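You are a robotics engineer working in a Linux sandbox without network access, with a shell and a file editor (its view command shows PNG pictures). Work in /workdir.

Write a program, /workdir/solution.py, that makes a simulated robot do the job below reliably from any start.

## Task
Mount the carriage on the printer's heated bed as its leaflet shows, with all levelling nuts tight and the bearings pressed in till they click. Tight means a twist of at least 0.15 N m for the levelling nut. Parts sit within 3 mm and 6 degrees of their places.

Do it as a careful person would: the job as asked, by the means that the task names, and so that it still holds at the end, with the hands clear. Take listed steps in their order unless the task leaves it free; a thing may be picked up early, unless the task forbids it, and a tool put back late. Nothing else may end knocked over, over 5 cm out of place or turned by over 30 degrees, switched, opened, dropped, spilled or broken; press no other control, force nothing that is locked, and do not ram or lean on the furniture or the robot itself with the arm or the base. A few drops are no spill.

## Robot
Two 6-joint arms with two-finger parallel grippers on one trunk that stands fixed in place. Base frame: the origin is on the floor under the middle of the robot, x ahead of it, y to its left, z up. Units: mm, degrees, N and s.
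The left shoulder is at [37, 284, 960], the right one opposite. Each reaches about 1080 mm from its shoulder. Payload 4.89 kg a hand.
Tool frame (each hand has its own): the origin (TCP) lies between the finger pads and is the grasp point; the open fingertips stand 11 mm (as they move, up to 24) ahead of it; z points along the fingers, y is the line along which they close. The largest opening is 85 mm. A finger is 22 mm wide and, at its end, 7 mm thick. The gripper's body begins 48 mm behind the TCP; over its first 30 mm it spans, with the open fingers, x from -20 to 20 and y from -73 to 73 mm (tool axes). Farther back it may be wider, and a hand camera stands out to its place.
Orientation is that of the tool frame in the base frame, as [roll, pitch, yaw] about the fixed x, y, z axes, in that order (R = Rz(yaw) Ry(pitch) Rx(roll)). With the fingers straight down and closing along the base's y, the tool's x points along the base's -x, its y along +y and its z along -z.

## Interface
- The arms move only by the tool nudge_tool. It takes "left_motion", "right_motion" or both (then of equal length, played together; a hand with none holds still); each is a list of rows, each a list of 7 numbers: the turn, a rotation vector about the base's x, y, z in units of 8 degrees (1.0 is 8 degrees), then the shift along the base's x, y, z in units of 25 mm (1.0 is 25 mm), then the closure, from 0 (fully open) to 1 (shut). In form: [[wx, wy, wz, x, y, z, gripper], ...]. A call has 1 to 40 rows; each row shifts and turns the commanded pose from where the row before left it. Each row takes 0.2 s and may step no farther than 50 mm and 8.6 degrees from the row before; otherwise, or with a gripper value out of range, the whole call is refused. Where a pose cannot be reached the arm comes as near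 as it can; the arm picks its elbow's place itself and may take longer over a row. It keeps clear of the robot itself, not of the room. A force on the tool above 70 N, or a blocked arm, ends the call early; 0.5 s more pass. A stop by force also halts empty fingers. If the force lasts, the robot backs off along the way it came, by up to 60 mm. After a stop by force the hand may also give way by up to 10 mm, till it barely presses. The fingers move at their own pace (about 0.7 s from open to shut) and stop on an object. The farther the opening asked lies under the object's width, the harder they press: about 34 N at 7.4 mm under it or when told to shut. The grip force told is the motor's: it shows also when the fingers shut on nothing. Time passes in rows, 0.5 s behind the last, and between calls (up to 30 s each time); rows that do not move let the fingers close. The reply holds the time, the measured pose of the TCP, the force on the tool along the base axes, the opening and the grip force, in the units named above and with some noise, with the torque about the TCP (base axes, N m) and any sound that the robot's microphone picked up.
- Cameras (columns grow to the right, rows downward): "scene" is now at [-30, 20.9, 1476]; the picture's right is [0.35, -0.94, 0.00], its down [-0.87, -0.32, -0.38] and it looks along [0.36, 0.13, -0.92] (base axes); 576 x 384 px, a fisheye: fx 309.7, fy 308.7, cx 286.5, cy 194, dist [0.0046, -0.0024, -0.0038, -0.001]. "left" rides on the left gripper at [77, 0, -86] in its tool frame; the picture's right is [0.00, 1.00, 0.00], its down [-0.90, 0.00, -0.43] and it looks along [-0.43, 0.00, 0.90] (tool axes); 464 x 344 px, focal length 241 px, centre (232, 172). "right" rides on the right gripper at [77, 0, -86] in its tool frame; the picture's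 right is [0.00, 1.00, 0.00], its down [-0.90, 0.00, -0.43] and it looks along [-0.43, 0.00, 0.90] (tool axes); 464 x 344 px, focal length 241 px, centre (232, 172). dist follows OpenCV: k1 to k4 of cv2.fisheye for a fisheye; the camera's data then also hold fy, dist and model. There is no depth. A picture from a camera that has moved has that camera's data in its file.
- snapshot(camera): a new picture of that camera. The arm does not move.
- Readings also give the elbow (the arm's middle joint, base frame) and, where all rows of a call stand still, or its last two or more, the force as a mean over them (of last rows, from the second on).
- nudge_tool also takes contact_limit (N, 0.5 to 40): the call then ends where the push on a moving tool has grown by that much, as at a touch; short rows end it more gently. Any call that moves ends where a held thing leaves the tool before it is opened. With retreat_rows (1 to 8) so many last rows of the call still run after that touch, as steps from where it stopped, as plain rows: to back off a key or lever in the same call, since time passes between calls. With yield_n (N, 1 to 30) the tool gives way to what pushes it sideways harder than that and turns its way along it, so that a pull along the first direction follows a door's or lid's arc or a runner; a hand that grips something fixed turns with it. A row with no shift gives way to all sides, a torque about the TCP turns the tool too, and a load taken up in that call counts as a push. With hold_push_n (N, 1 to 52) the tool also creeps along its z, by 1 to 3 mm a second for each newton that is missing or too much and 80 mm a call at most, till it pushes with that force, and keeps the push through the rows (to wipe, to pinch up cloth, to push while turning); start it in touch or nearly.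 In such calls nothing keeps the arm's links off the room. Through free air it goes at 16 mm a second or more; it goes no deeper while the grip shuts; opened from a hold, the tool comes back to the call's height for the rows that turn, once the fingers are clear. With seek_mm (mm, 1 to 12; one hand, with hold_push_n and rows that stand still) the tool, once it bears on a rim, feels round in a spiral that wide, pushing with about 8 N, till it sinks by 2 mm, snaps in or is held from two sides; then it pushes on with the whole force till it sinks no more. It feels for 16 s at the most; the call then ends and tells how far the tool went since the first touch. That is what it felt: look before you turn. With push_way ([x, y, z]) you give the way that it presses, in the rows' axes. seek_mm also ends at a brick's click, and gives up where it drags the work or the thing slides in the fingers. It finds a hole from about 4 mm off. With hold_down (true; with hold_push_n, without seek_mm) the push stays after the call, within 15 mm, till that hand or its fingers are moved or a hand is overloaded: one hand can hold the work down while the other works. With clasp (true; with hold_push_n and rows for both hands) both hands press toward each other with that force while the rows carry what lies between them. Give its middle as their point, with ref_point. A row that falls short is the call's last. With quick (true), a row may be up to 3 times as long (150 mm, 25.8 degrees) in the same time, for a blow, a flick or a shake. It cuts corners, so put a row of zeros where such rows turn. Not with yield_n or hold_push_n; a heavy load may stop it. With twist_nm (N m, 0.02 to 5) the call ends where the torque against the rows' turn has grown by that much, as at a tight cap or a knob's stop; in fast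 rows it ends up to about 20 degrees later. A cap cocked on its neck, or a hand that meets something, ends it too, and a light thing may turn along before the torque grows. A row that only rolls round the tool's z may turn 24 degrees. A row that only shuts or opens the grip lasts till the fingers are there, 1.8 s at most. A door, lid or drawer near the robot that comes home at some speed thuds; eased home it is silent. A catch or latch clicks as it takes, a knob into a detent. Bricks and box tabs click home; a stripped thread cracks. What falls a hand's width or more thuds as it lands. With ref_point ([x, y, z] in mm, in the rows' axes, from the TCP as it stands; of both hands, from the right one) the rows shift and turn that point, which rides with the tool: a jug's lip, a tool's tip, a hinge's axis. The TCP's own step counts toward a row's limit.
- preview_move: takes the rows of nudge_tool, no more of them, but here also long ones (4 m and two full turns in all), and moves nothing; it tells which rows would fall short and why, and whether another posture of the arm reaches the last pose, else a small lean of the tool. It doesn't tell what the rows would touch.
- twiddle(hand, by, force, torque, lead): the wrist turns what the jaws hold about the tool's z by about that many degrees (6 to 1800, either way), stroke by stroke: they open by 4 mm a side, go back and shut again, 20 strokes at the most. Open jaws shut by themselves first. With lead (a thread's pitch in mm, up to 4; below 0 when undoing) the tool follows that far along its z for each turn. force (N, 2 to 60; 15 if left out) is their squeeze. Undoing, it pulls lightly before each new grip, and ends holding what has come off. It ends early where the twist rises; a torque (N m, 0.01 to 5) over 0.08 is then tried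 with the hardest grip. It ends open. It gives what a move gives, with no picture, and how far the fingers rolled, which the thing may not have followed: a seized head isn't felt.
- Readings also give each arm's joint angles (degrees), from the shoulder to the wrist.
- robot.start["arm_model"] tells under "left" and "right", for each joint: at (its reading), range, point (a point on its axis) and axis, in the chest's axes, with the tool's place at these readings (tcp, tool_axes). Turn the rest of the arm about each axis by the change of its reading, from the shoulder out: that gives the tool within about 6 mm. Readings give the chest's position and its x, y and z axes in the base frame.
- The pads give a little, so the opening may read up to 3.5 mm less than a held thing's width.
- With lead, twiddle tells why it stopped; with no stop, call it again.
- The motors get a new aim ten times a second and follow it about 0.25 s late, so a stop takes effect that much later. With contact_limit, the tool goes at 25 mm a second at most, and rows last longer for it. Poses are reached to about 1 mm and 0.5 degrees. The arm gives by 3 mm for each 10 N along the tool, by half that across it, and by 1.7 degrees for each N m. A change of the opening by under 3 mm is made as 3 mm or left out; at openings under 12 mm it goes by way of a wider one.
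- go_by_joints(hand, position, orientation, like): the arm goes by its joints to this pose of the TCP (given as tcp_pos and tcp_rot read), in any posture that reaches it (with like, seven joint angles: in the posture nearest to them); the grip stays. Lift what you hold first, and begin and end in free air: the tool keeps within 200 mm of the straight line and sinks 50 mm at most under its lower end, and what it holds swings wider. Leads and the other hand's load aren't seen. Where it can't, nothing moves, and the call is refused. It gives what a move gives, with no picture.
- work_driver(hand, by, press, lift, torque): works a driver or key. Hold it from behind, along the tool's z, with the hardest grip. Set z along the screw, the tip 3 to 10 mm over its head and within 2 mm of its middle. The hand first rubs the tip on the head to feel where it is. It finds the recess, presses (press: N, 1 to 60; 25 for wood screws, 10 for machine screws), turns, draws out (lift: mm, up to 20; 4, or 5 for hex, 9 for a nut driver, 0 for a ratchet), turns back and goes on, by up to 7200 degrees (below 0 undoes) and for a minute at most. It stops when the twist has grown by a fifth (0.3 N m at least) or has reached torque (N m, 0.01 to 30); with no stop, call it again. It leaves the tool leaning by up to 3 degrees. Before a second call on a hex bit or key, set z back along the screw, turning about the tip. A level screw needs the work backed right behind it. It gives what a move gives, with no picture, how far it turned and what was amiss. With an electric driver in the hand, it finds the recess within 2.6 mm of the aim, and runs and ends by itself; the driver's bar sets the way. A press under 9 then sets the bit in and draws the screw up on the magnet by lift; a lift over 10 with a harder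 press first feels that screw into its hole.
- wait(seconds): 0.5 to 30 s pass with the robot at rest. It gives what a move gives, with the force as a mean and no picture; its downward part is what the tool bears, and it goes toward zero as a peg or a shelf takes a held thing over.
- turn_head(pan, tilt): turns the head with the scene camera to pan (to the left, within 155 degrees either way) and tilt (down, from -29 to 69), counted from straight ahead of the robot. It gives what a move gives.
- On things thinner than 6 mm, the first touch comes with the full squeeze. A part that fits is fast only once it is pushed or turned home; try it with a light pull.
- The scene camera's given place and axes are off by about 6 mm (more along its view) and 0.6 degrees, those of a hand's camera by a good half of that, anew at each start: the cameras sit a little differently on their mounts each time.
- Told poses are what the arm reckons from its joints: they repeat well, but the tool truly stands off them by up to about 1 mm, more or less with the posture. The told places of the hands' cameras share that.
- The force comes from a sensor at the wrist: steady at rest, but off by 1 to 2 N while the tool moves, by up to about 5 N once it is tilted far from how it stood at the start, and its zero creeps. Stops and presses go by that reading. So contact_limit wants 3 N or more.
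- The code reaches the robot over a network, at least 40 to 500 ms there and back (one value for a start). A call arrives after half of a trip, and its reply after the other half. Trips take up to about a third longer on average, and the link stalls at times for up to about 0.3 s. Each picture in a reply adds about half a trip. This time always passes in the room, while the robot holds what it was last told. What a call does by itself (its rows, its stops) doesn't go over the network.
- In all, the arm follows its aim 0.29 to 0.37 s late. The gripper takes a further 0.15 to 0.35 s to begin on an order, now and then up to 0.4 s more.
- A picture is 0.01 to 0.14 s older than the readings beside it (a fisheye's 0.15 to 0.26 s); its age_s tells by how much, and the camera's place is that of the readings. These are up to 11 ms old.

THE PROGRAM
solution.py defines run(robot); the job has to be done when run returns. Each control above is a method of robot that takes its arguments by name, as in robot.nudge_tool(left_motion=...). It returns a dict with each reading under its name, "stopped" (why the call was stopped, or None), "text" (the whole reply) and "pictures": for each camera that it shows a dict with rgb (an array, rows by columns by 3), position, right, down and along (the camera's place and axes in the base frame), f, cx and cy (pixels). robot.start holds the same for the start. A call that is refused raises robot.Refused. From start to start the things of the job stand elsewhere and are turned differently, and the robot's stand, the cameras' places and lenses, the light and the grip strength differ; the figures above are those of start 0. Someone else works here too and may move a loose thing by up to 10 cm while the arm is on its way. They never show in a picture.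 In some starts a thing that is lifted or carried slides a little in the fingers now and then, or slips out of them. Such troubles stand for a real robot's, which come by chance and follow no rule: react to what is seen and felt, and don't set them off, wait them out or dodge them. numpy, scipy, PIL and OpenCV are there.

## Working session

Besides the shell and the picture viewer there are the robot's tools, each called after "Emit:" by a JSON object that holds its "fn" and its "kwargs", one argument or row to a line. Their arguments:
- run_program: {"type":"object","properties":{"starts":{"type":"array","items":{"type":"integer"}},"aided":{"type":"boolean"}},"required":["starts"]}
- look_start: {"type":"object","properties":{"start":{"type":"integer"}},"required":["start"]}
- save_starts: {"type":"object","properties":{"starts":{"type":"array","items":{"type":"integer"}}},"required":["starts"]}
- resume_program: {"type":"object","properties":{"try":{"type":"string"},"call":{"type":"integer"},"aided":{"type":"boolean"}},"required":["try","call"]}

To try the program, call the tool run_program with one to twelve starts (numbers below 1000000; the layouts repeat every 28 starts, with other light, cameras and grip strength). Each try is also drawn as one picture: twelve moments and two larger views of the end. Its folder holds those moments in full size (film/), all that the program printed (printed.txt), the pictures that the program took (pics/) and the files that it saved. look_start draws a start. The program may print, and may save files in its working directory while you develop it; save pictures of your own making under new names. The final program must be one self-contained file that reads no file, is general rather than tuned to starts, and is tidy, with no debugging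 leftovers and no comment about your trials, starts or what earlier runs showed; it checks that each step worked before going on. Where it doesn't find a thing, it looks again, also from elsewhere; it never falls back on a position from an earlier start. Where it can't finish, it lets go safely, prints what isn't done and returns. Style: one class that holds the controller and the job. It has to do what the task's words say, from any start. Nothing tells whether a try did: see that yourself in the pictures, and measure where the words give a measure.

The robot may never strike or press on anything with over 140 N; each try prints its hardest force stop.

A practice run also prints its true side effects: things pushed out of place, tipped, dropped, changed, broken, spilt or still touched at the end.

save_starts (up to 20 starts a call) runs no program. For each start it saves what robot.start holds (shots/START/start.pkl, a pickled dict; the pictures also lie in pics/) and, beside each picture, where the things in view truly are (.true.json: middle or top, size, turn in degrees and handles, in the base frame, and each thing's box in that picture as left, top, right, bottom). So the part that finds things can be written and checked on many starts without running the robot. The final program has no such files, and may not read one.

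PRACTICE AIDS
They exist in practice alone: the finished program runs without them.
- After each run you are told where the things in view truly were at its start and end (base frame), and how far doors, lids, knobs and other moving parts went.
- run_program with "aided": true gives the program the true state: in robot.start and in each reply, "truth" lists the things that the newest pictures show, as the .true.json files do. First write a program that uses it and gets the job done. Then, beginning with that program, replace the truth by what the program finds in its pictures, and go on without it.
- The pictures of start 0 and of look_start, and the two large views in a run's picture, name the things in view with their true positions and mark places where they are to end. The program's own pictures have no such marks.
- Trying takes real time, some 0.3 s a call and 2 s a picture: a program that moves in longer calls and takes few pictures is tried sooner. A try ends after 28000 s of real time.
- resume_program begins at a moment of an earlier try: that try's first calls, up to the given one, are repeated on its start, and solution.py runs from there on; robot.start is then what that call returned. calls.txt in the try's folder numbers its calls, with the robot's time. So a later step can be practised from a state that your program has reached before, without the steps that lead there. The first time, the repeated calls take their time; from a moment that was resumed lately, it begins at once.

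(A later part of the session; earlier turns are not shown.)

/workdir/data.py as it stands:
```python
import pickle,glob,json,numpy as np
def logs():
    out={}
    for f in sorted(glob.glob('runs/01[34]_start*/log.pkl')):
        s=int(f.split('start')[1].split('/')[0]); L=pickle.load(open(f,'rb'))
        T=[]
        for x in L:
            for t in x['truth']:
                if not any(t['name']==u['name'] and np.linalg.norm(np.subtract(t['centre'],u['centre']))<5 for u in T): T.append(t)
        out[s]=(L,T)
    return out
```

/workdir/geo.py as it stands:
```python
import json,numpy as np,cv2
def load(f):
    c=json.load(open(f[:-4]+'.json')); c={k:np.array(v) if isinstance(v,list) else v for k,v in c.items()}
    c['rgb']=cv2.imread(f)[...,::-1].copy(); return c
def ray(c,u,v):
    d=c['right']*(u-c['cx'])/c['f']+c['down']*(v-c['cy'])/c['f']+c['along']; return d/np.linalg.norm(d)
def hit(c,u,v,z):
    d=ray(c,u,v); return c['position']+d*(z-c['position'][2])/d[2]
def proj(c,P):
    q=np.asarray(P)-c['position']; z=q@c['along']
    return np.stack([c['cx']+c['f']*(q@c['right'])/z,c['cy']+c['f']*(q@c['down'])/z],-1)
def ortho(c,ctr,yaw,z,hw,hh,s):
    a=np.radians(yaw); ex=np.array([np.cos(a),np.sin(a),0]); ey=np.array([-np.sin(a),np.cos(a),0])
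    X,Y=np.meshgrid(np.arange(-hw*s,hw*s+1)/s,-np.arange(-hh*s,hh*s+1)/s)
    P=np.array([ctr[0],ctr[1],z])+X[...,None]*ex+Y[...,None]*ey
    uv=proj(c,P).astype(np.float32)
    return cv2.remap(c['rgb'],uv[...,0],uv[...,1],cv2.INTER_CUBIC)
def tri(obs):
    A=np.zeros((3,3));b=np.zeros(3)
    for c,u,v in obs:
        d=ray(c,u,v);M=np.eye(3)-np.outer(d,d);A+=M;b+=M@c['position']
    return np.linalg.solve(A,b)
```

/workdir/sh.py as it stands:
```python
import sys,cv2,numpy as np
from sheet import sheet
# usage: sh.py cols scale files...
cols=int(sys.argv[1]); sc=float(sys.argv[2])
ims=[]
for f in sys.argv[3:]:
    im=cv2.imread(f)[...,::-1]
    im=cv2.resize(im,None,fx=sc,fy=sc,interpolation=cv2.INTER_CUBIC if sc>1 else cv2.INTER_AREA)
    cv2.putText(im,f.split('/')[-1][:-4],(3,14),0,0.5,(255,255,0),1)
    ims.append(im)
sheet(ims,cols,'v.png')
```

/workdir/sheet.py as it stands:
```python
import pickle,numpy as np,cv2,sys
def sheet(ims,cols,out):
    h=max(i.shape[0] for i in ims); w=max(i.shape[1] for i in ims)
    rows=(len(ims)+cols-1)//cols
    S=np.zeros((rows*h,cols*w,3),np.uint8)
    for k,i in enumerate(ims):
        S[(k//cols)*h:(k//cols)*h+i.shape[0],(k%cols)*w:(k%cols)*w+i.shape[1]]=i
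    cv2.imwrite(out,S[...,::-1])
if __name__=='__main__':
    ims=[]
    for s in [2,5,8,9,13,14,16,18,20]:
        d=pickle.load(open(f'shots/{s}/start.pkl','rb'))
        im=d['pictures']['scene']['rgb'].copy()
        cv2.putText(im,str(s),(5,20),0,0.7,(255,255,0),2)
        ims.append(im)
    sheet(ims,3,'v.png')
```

View /workdir/v.png

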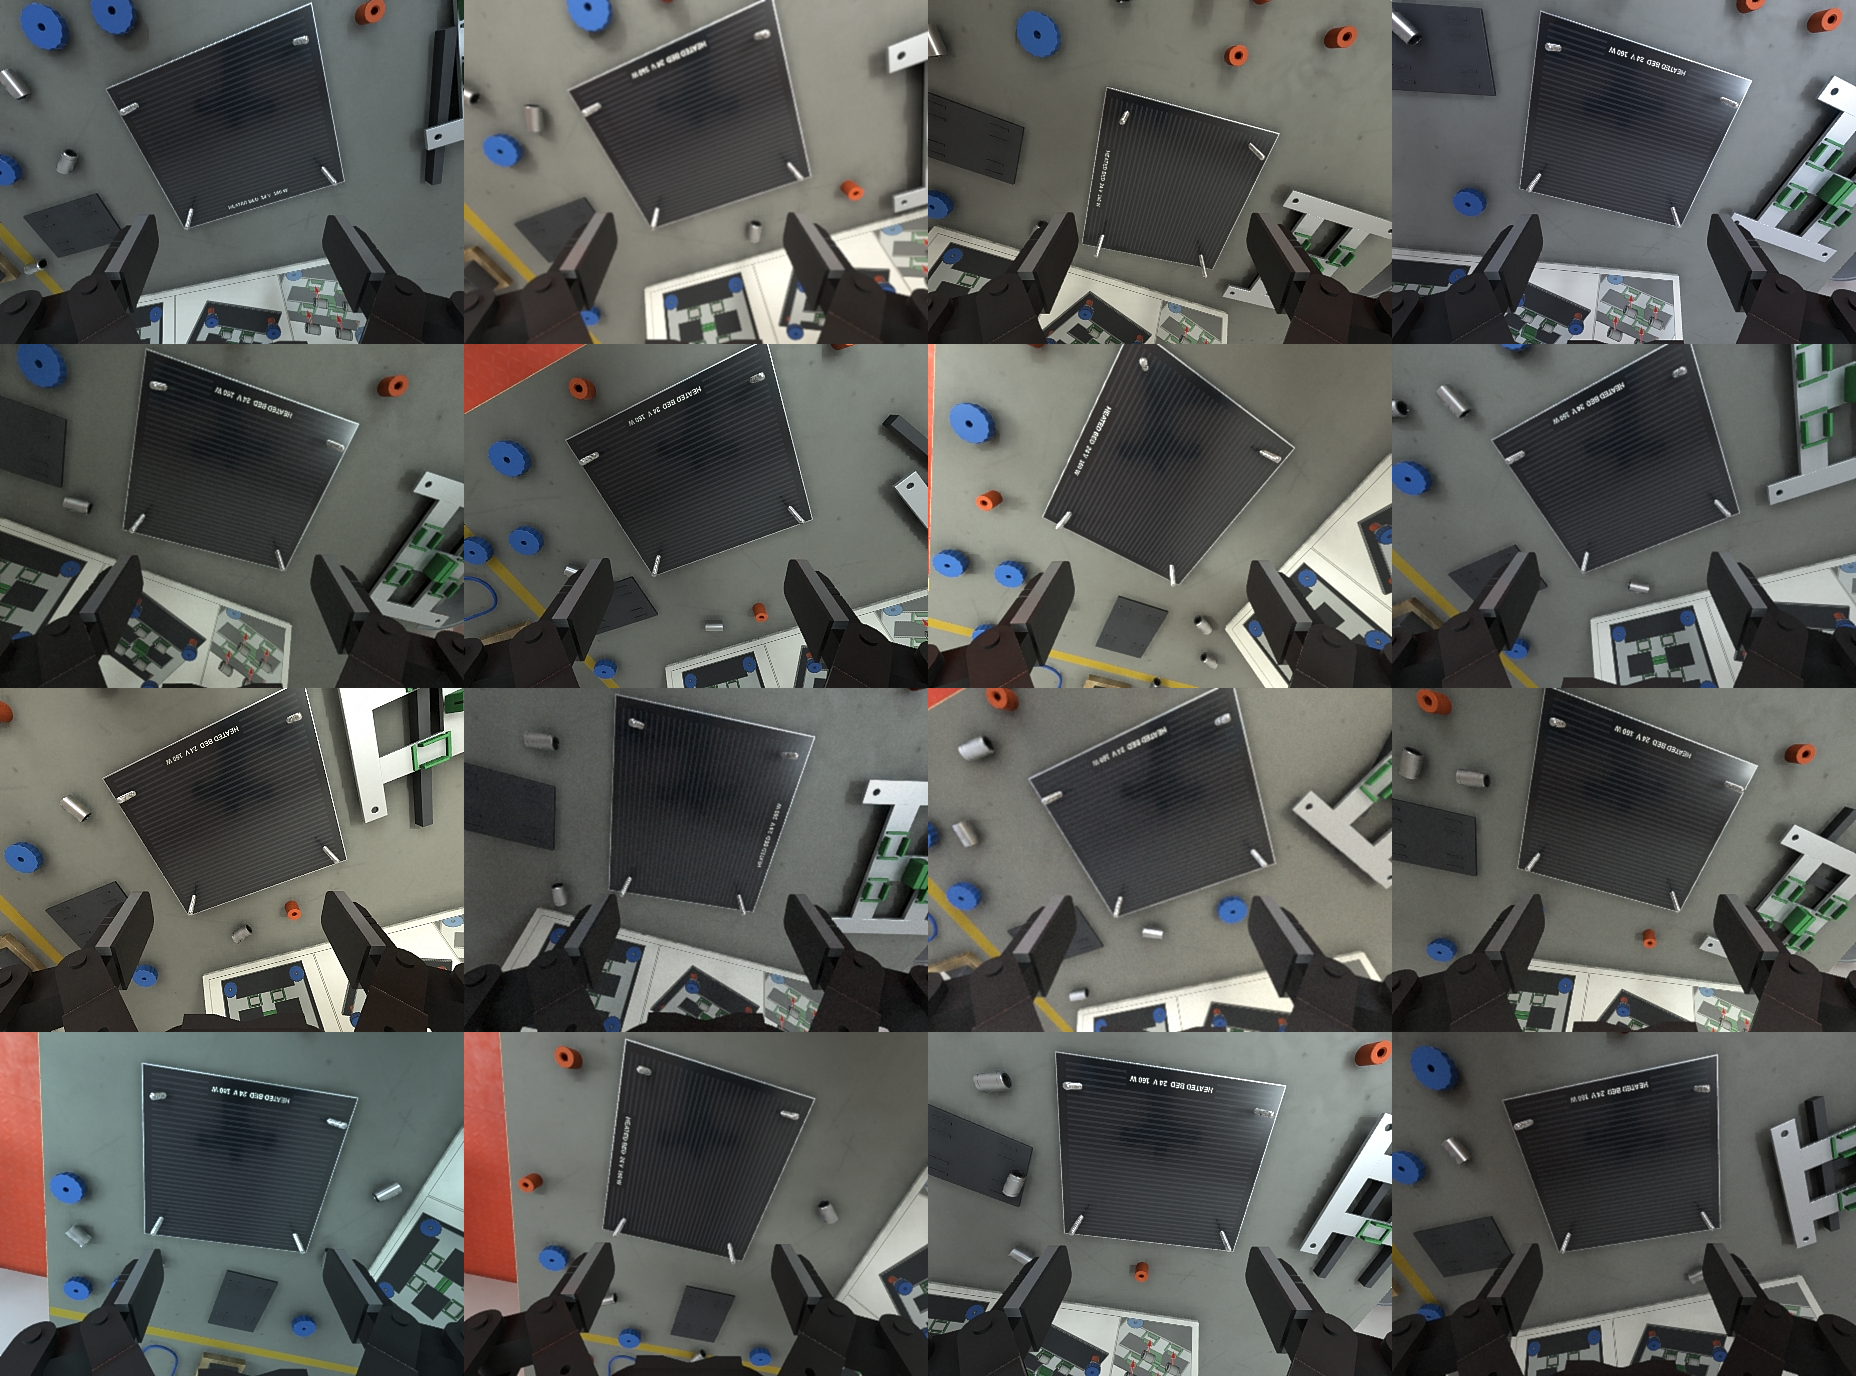

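```bash
cd /workdir && ls runs/007_start8/pics runs/008_start8/pics runs/011_start8/pics runs/012_start8/pics | grep png | tr '\n' ' '; cat > t3.py <<'E'
from data import *
from geo import *
from sheet import sheet
D=logs()
ims=[]
for s in (41,42,29,33,46,47,50,51):
    L,T=D[s]
    x=[x for x in L if x['tag']=='cal'][1]; c=x['pic']
    b=[t for t in T if t['name']=='heated bed'][0]
    a=np.radians(b['yaw']); R=np.array([[np.cos(a),-np.sin(a)],[np.sin(a),np.cos(a)]])
    P=[np.r_[b['centre'][:2]+R@[i*86,j*74],750] for i in(1,-1) for j in(1,-1)]
    uv=proj(c,np.array(P)); k=[i for i in np.argsort(uv[:,1]) if uv[i,1]>40][0]
    u,v=uv[k].astype(int)
    ims.append(cv2.resize(c['rgb'][v-38:v+38,u-38:u+38],None,fx=5,fy=5,interpolation=cv2.INTER_NEAREST))
sheet(ims,4,'v.png')
E
python t3.py
```

```text
000_left.png 000_right.png 000_scene.png 006_left.png 008_left.png 013_left.png 016_left.png 019_left.png 024_left.png 026_left.png 031_left.png 034_left.png 039_left.png 044_left.png 046_left.png 051_left.png 054_left.png 059_left.png 064_left.png 066_left.png 071_left.png 073_left.png 078_left.png 079_left.png 081_left.png 085_left.png 087_left.png 090_left.png 093_left.png 096_left.png 097_left.png 102_left.png 108_right.png 120_right.png 124_right.png 131_right.png 138_right.png 145_right.png 152_right.png 159_right.png 108_right.png 133_right.png 145_right.png 149_right.png 153_right.png 155_right.png 159_right.png 161_right.png 163_right.png 168_right.png 172_right.png 176_right.png 178_right.png 182_right.png 184_right.png 186_right.png 190_right.png 195_right.png 199_right.png 201_right.png 204_right.png 206_right.png 208_right.png 213_right.png 217_right.png 225_right.png 
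```

View /workdir/v.png

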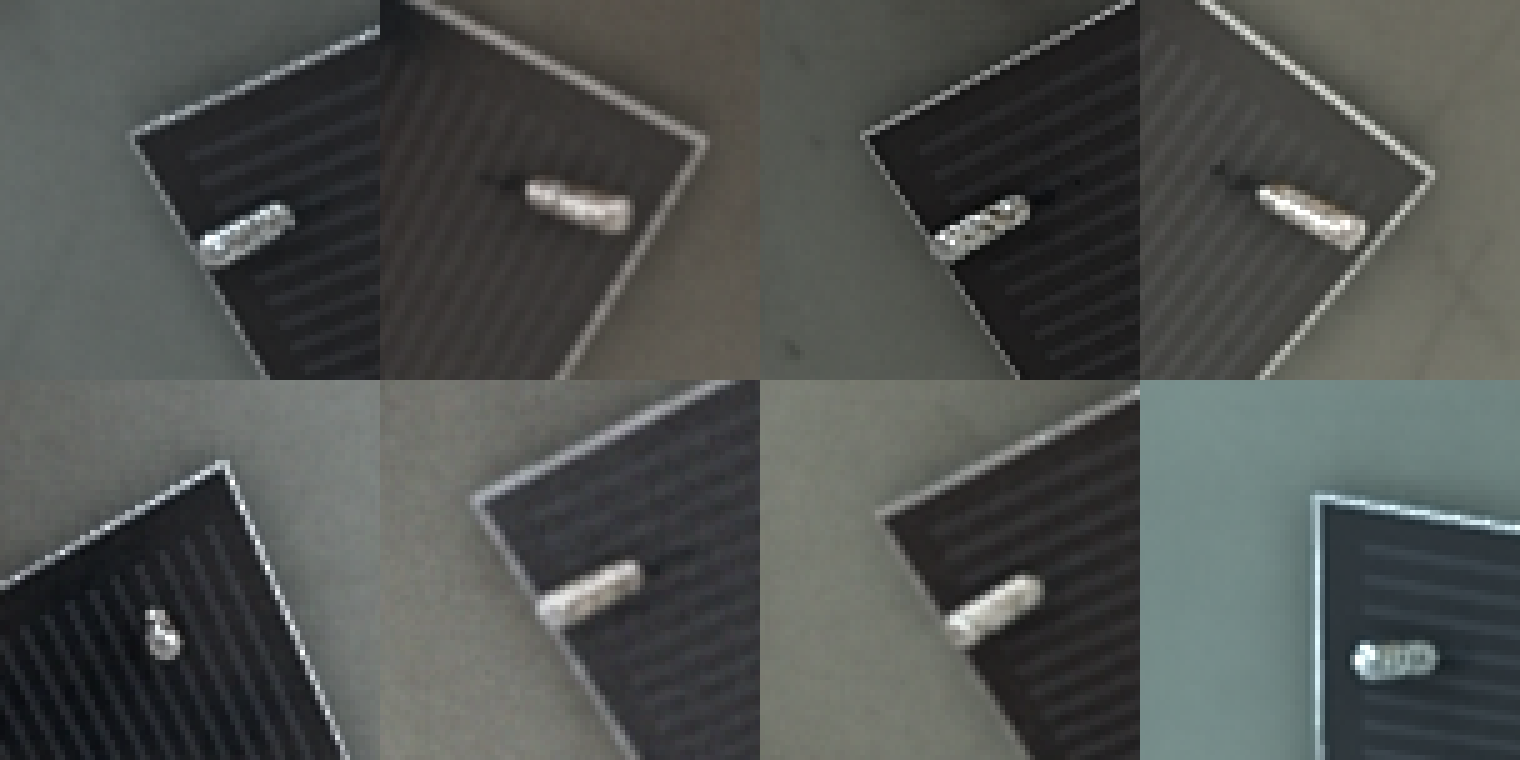

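```bash
cd /workdir && python sh.py 3 1.35 runs/008_start8/pics/{087,090,093,096}_left.png runs/012_start8/pics/{153,161}_right.png runs/007_start8/pics/{013,016}_left.png runs/011_start8/pics/120_right.png; cp v.png v1.png; cat > t3.py <<'E'
from data import *
from geo import *
from sheet import sheet
D=logs()
ims=[]
for s in (41,42,29,33,46,47,50,51,54):
    L,T=D[s]
    x=[x for x in L if x['tag']=='bed carriage'][0]; c=x['pic']
    ims.append(cv2.resize(c['rgb'],None,fx=1.35,fy=1.35,interpolation=cv2.INTER_CUBIC))
sheet(ims,3,'v.png')
E
python t3.py
```

```text
(no output)
```

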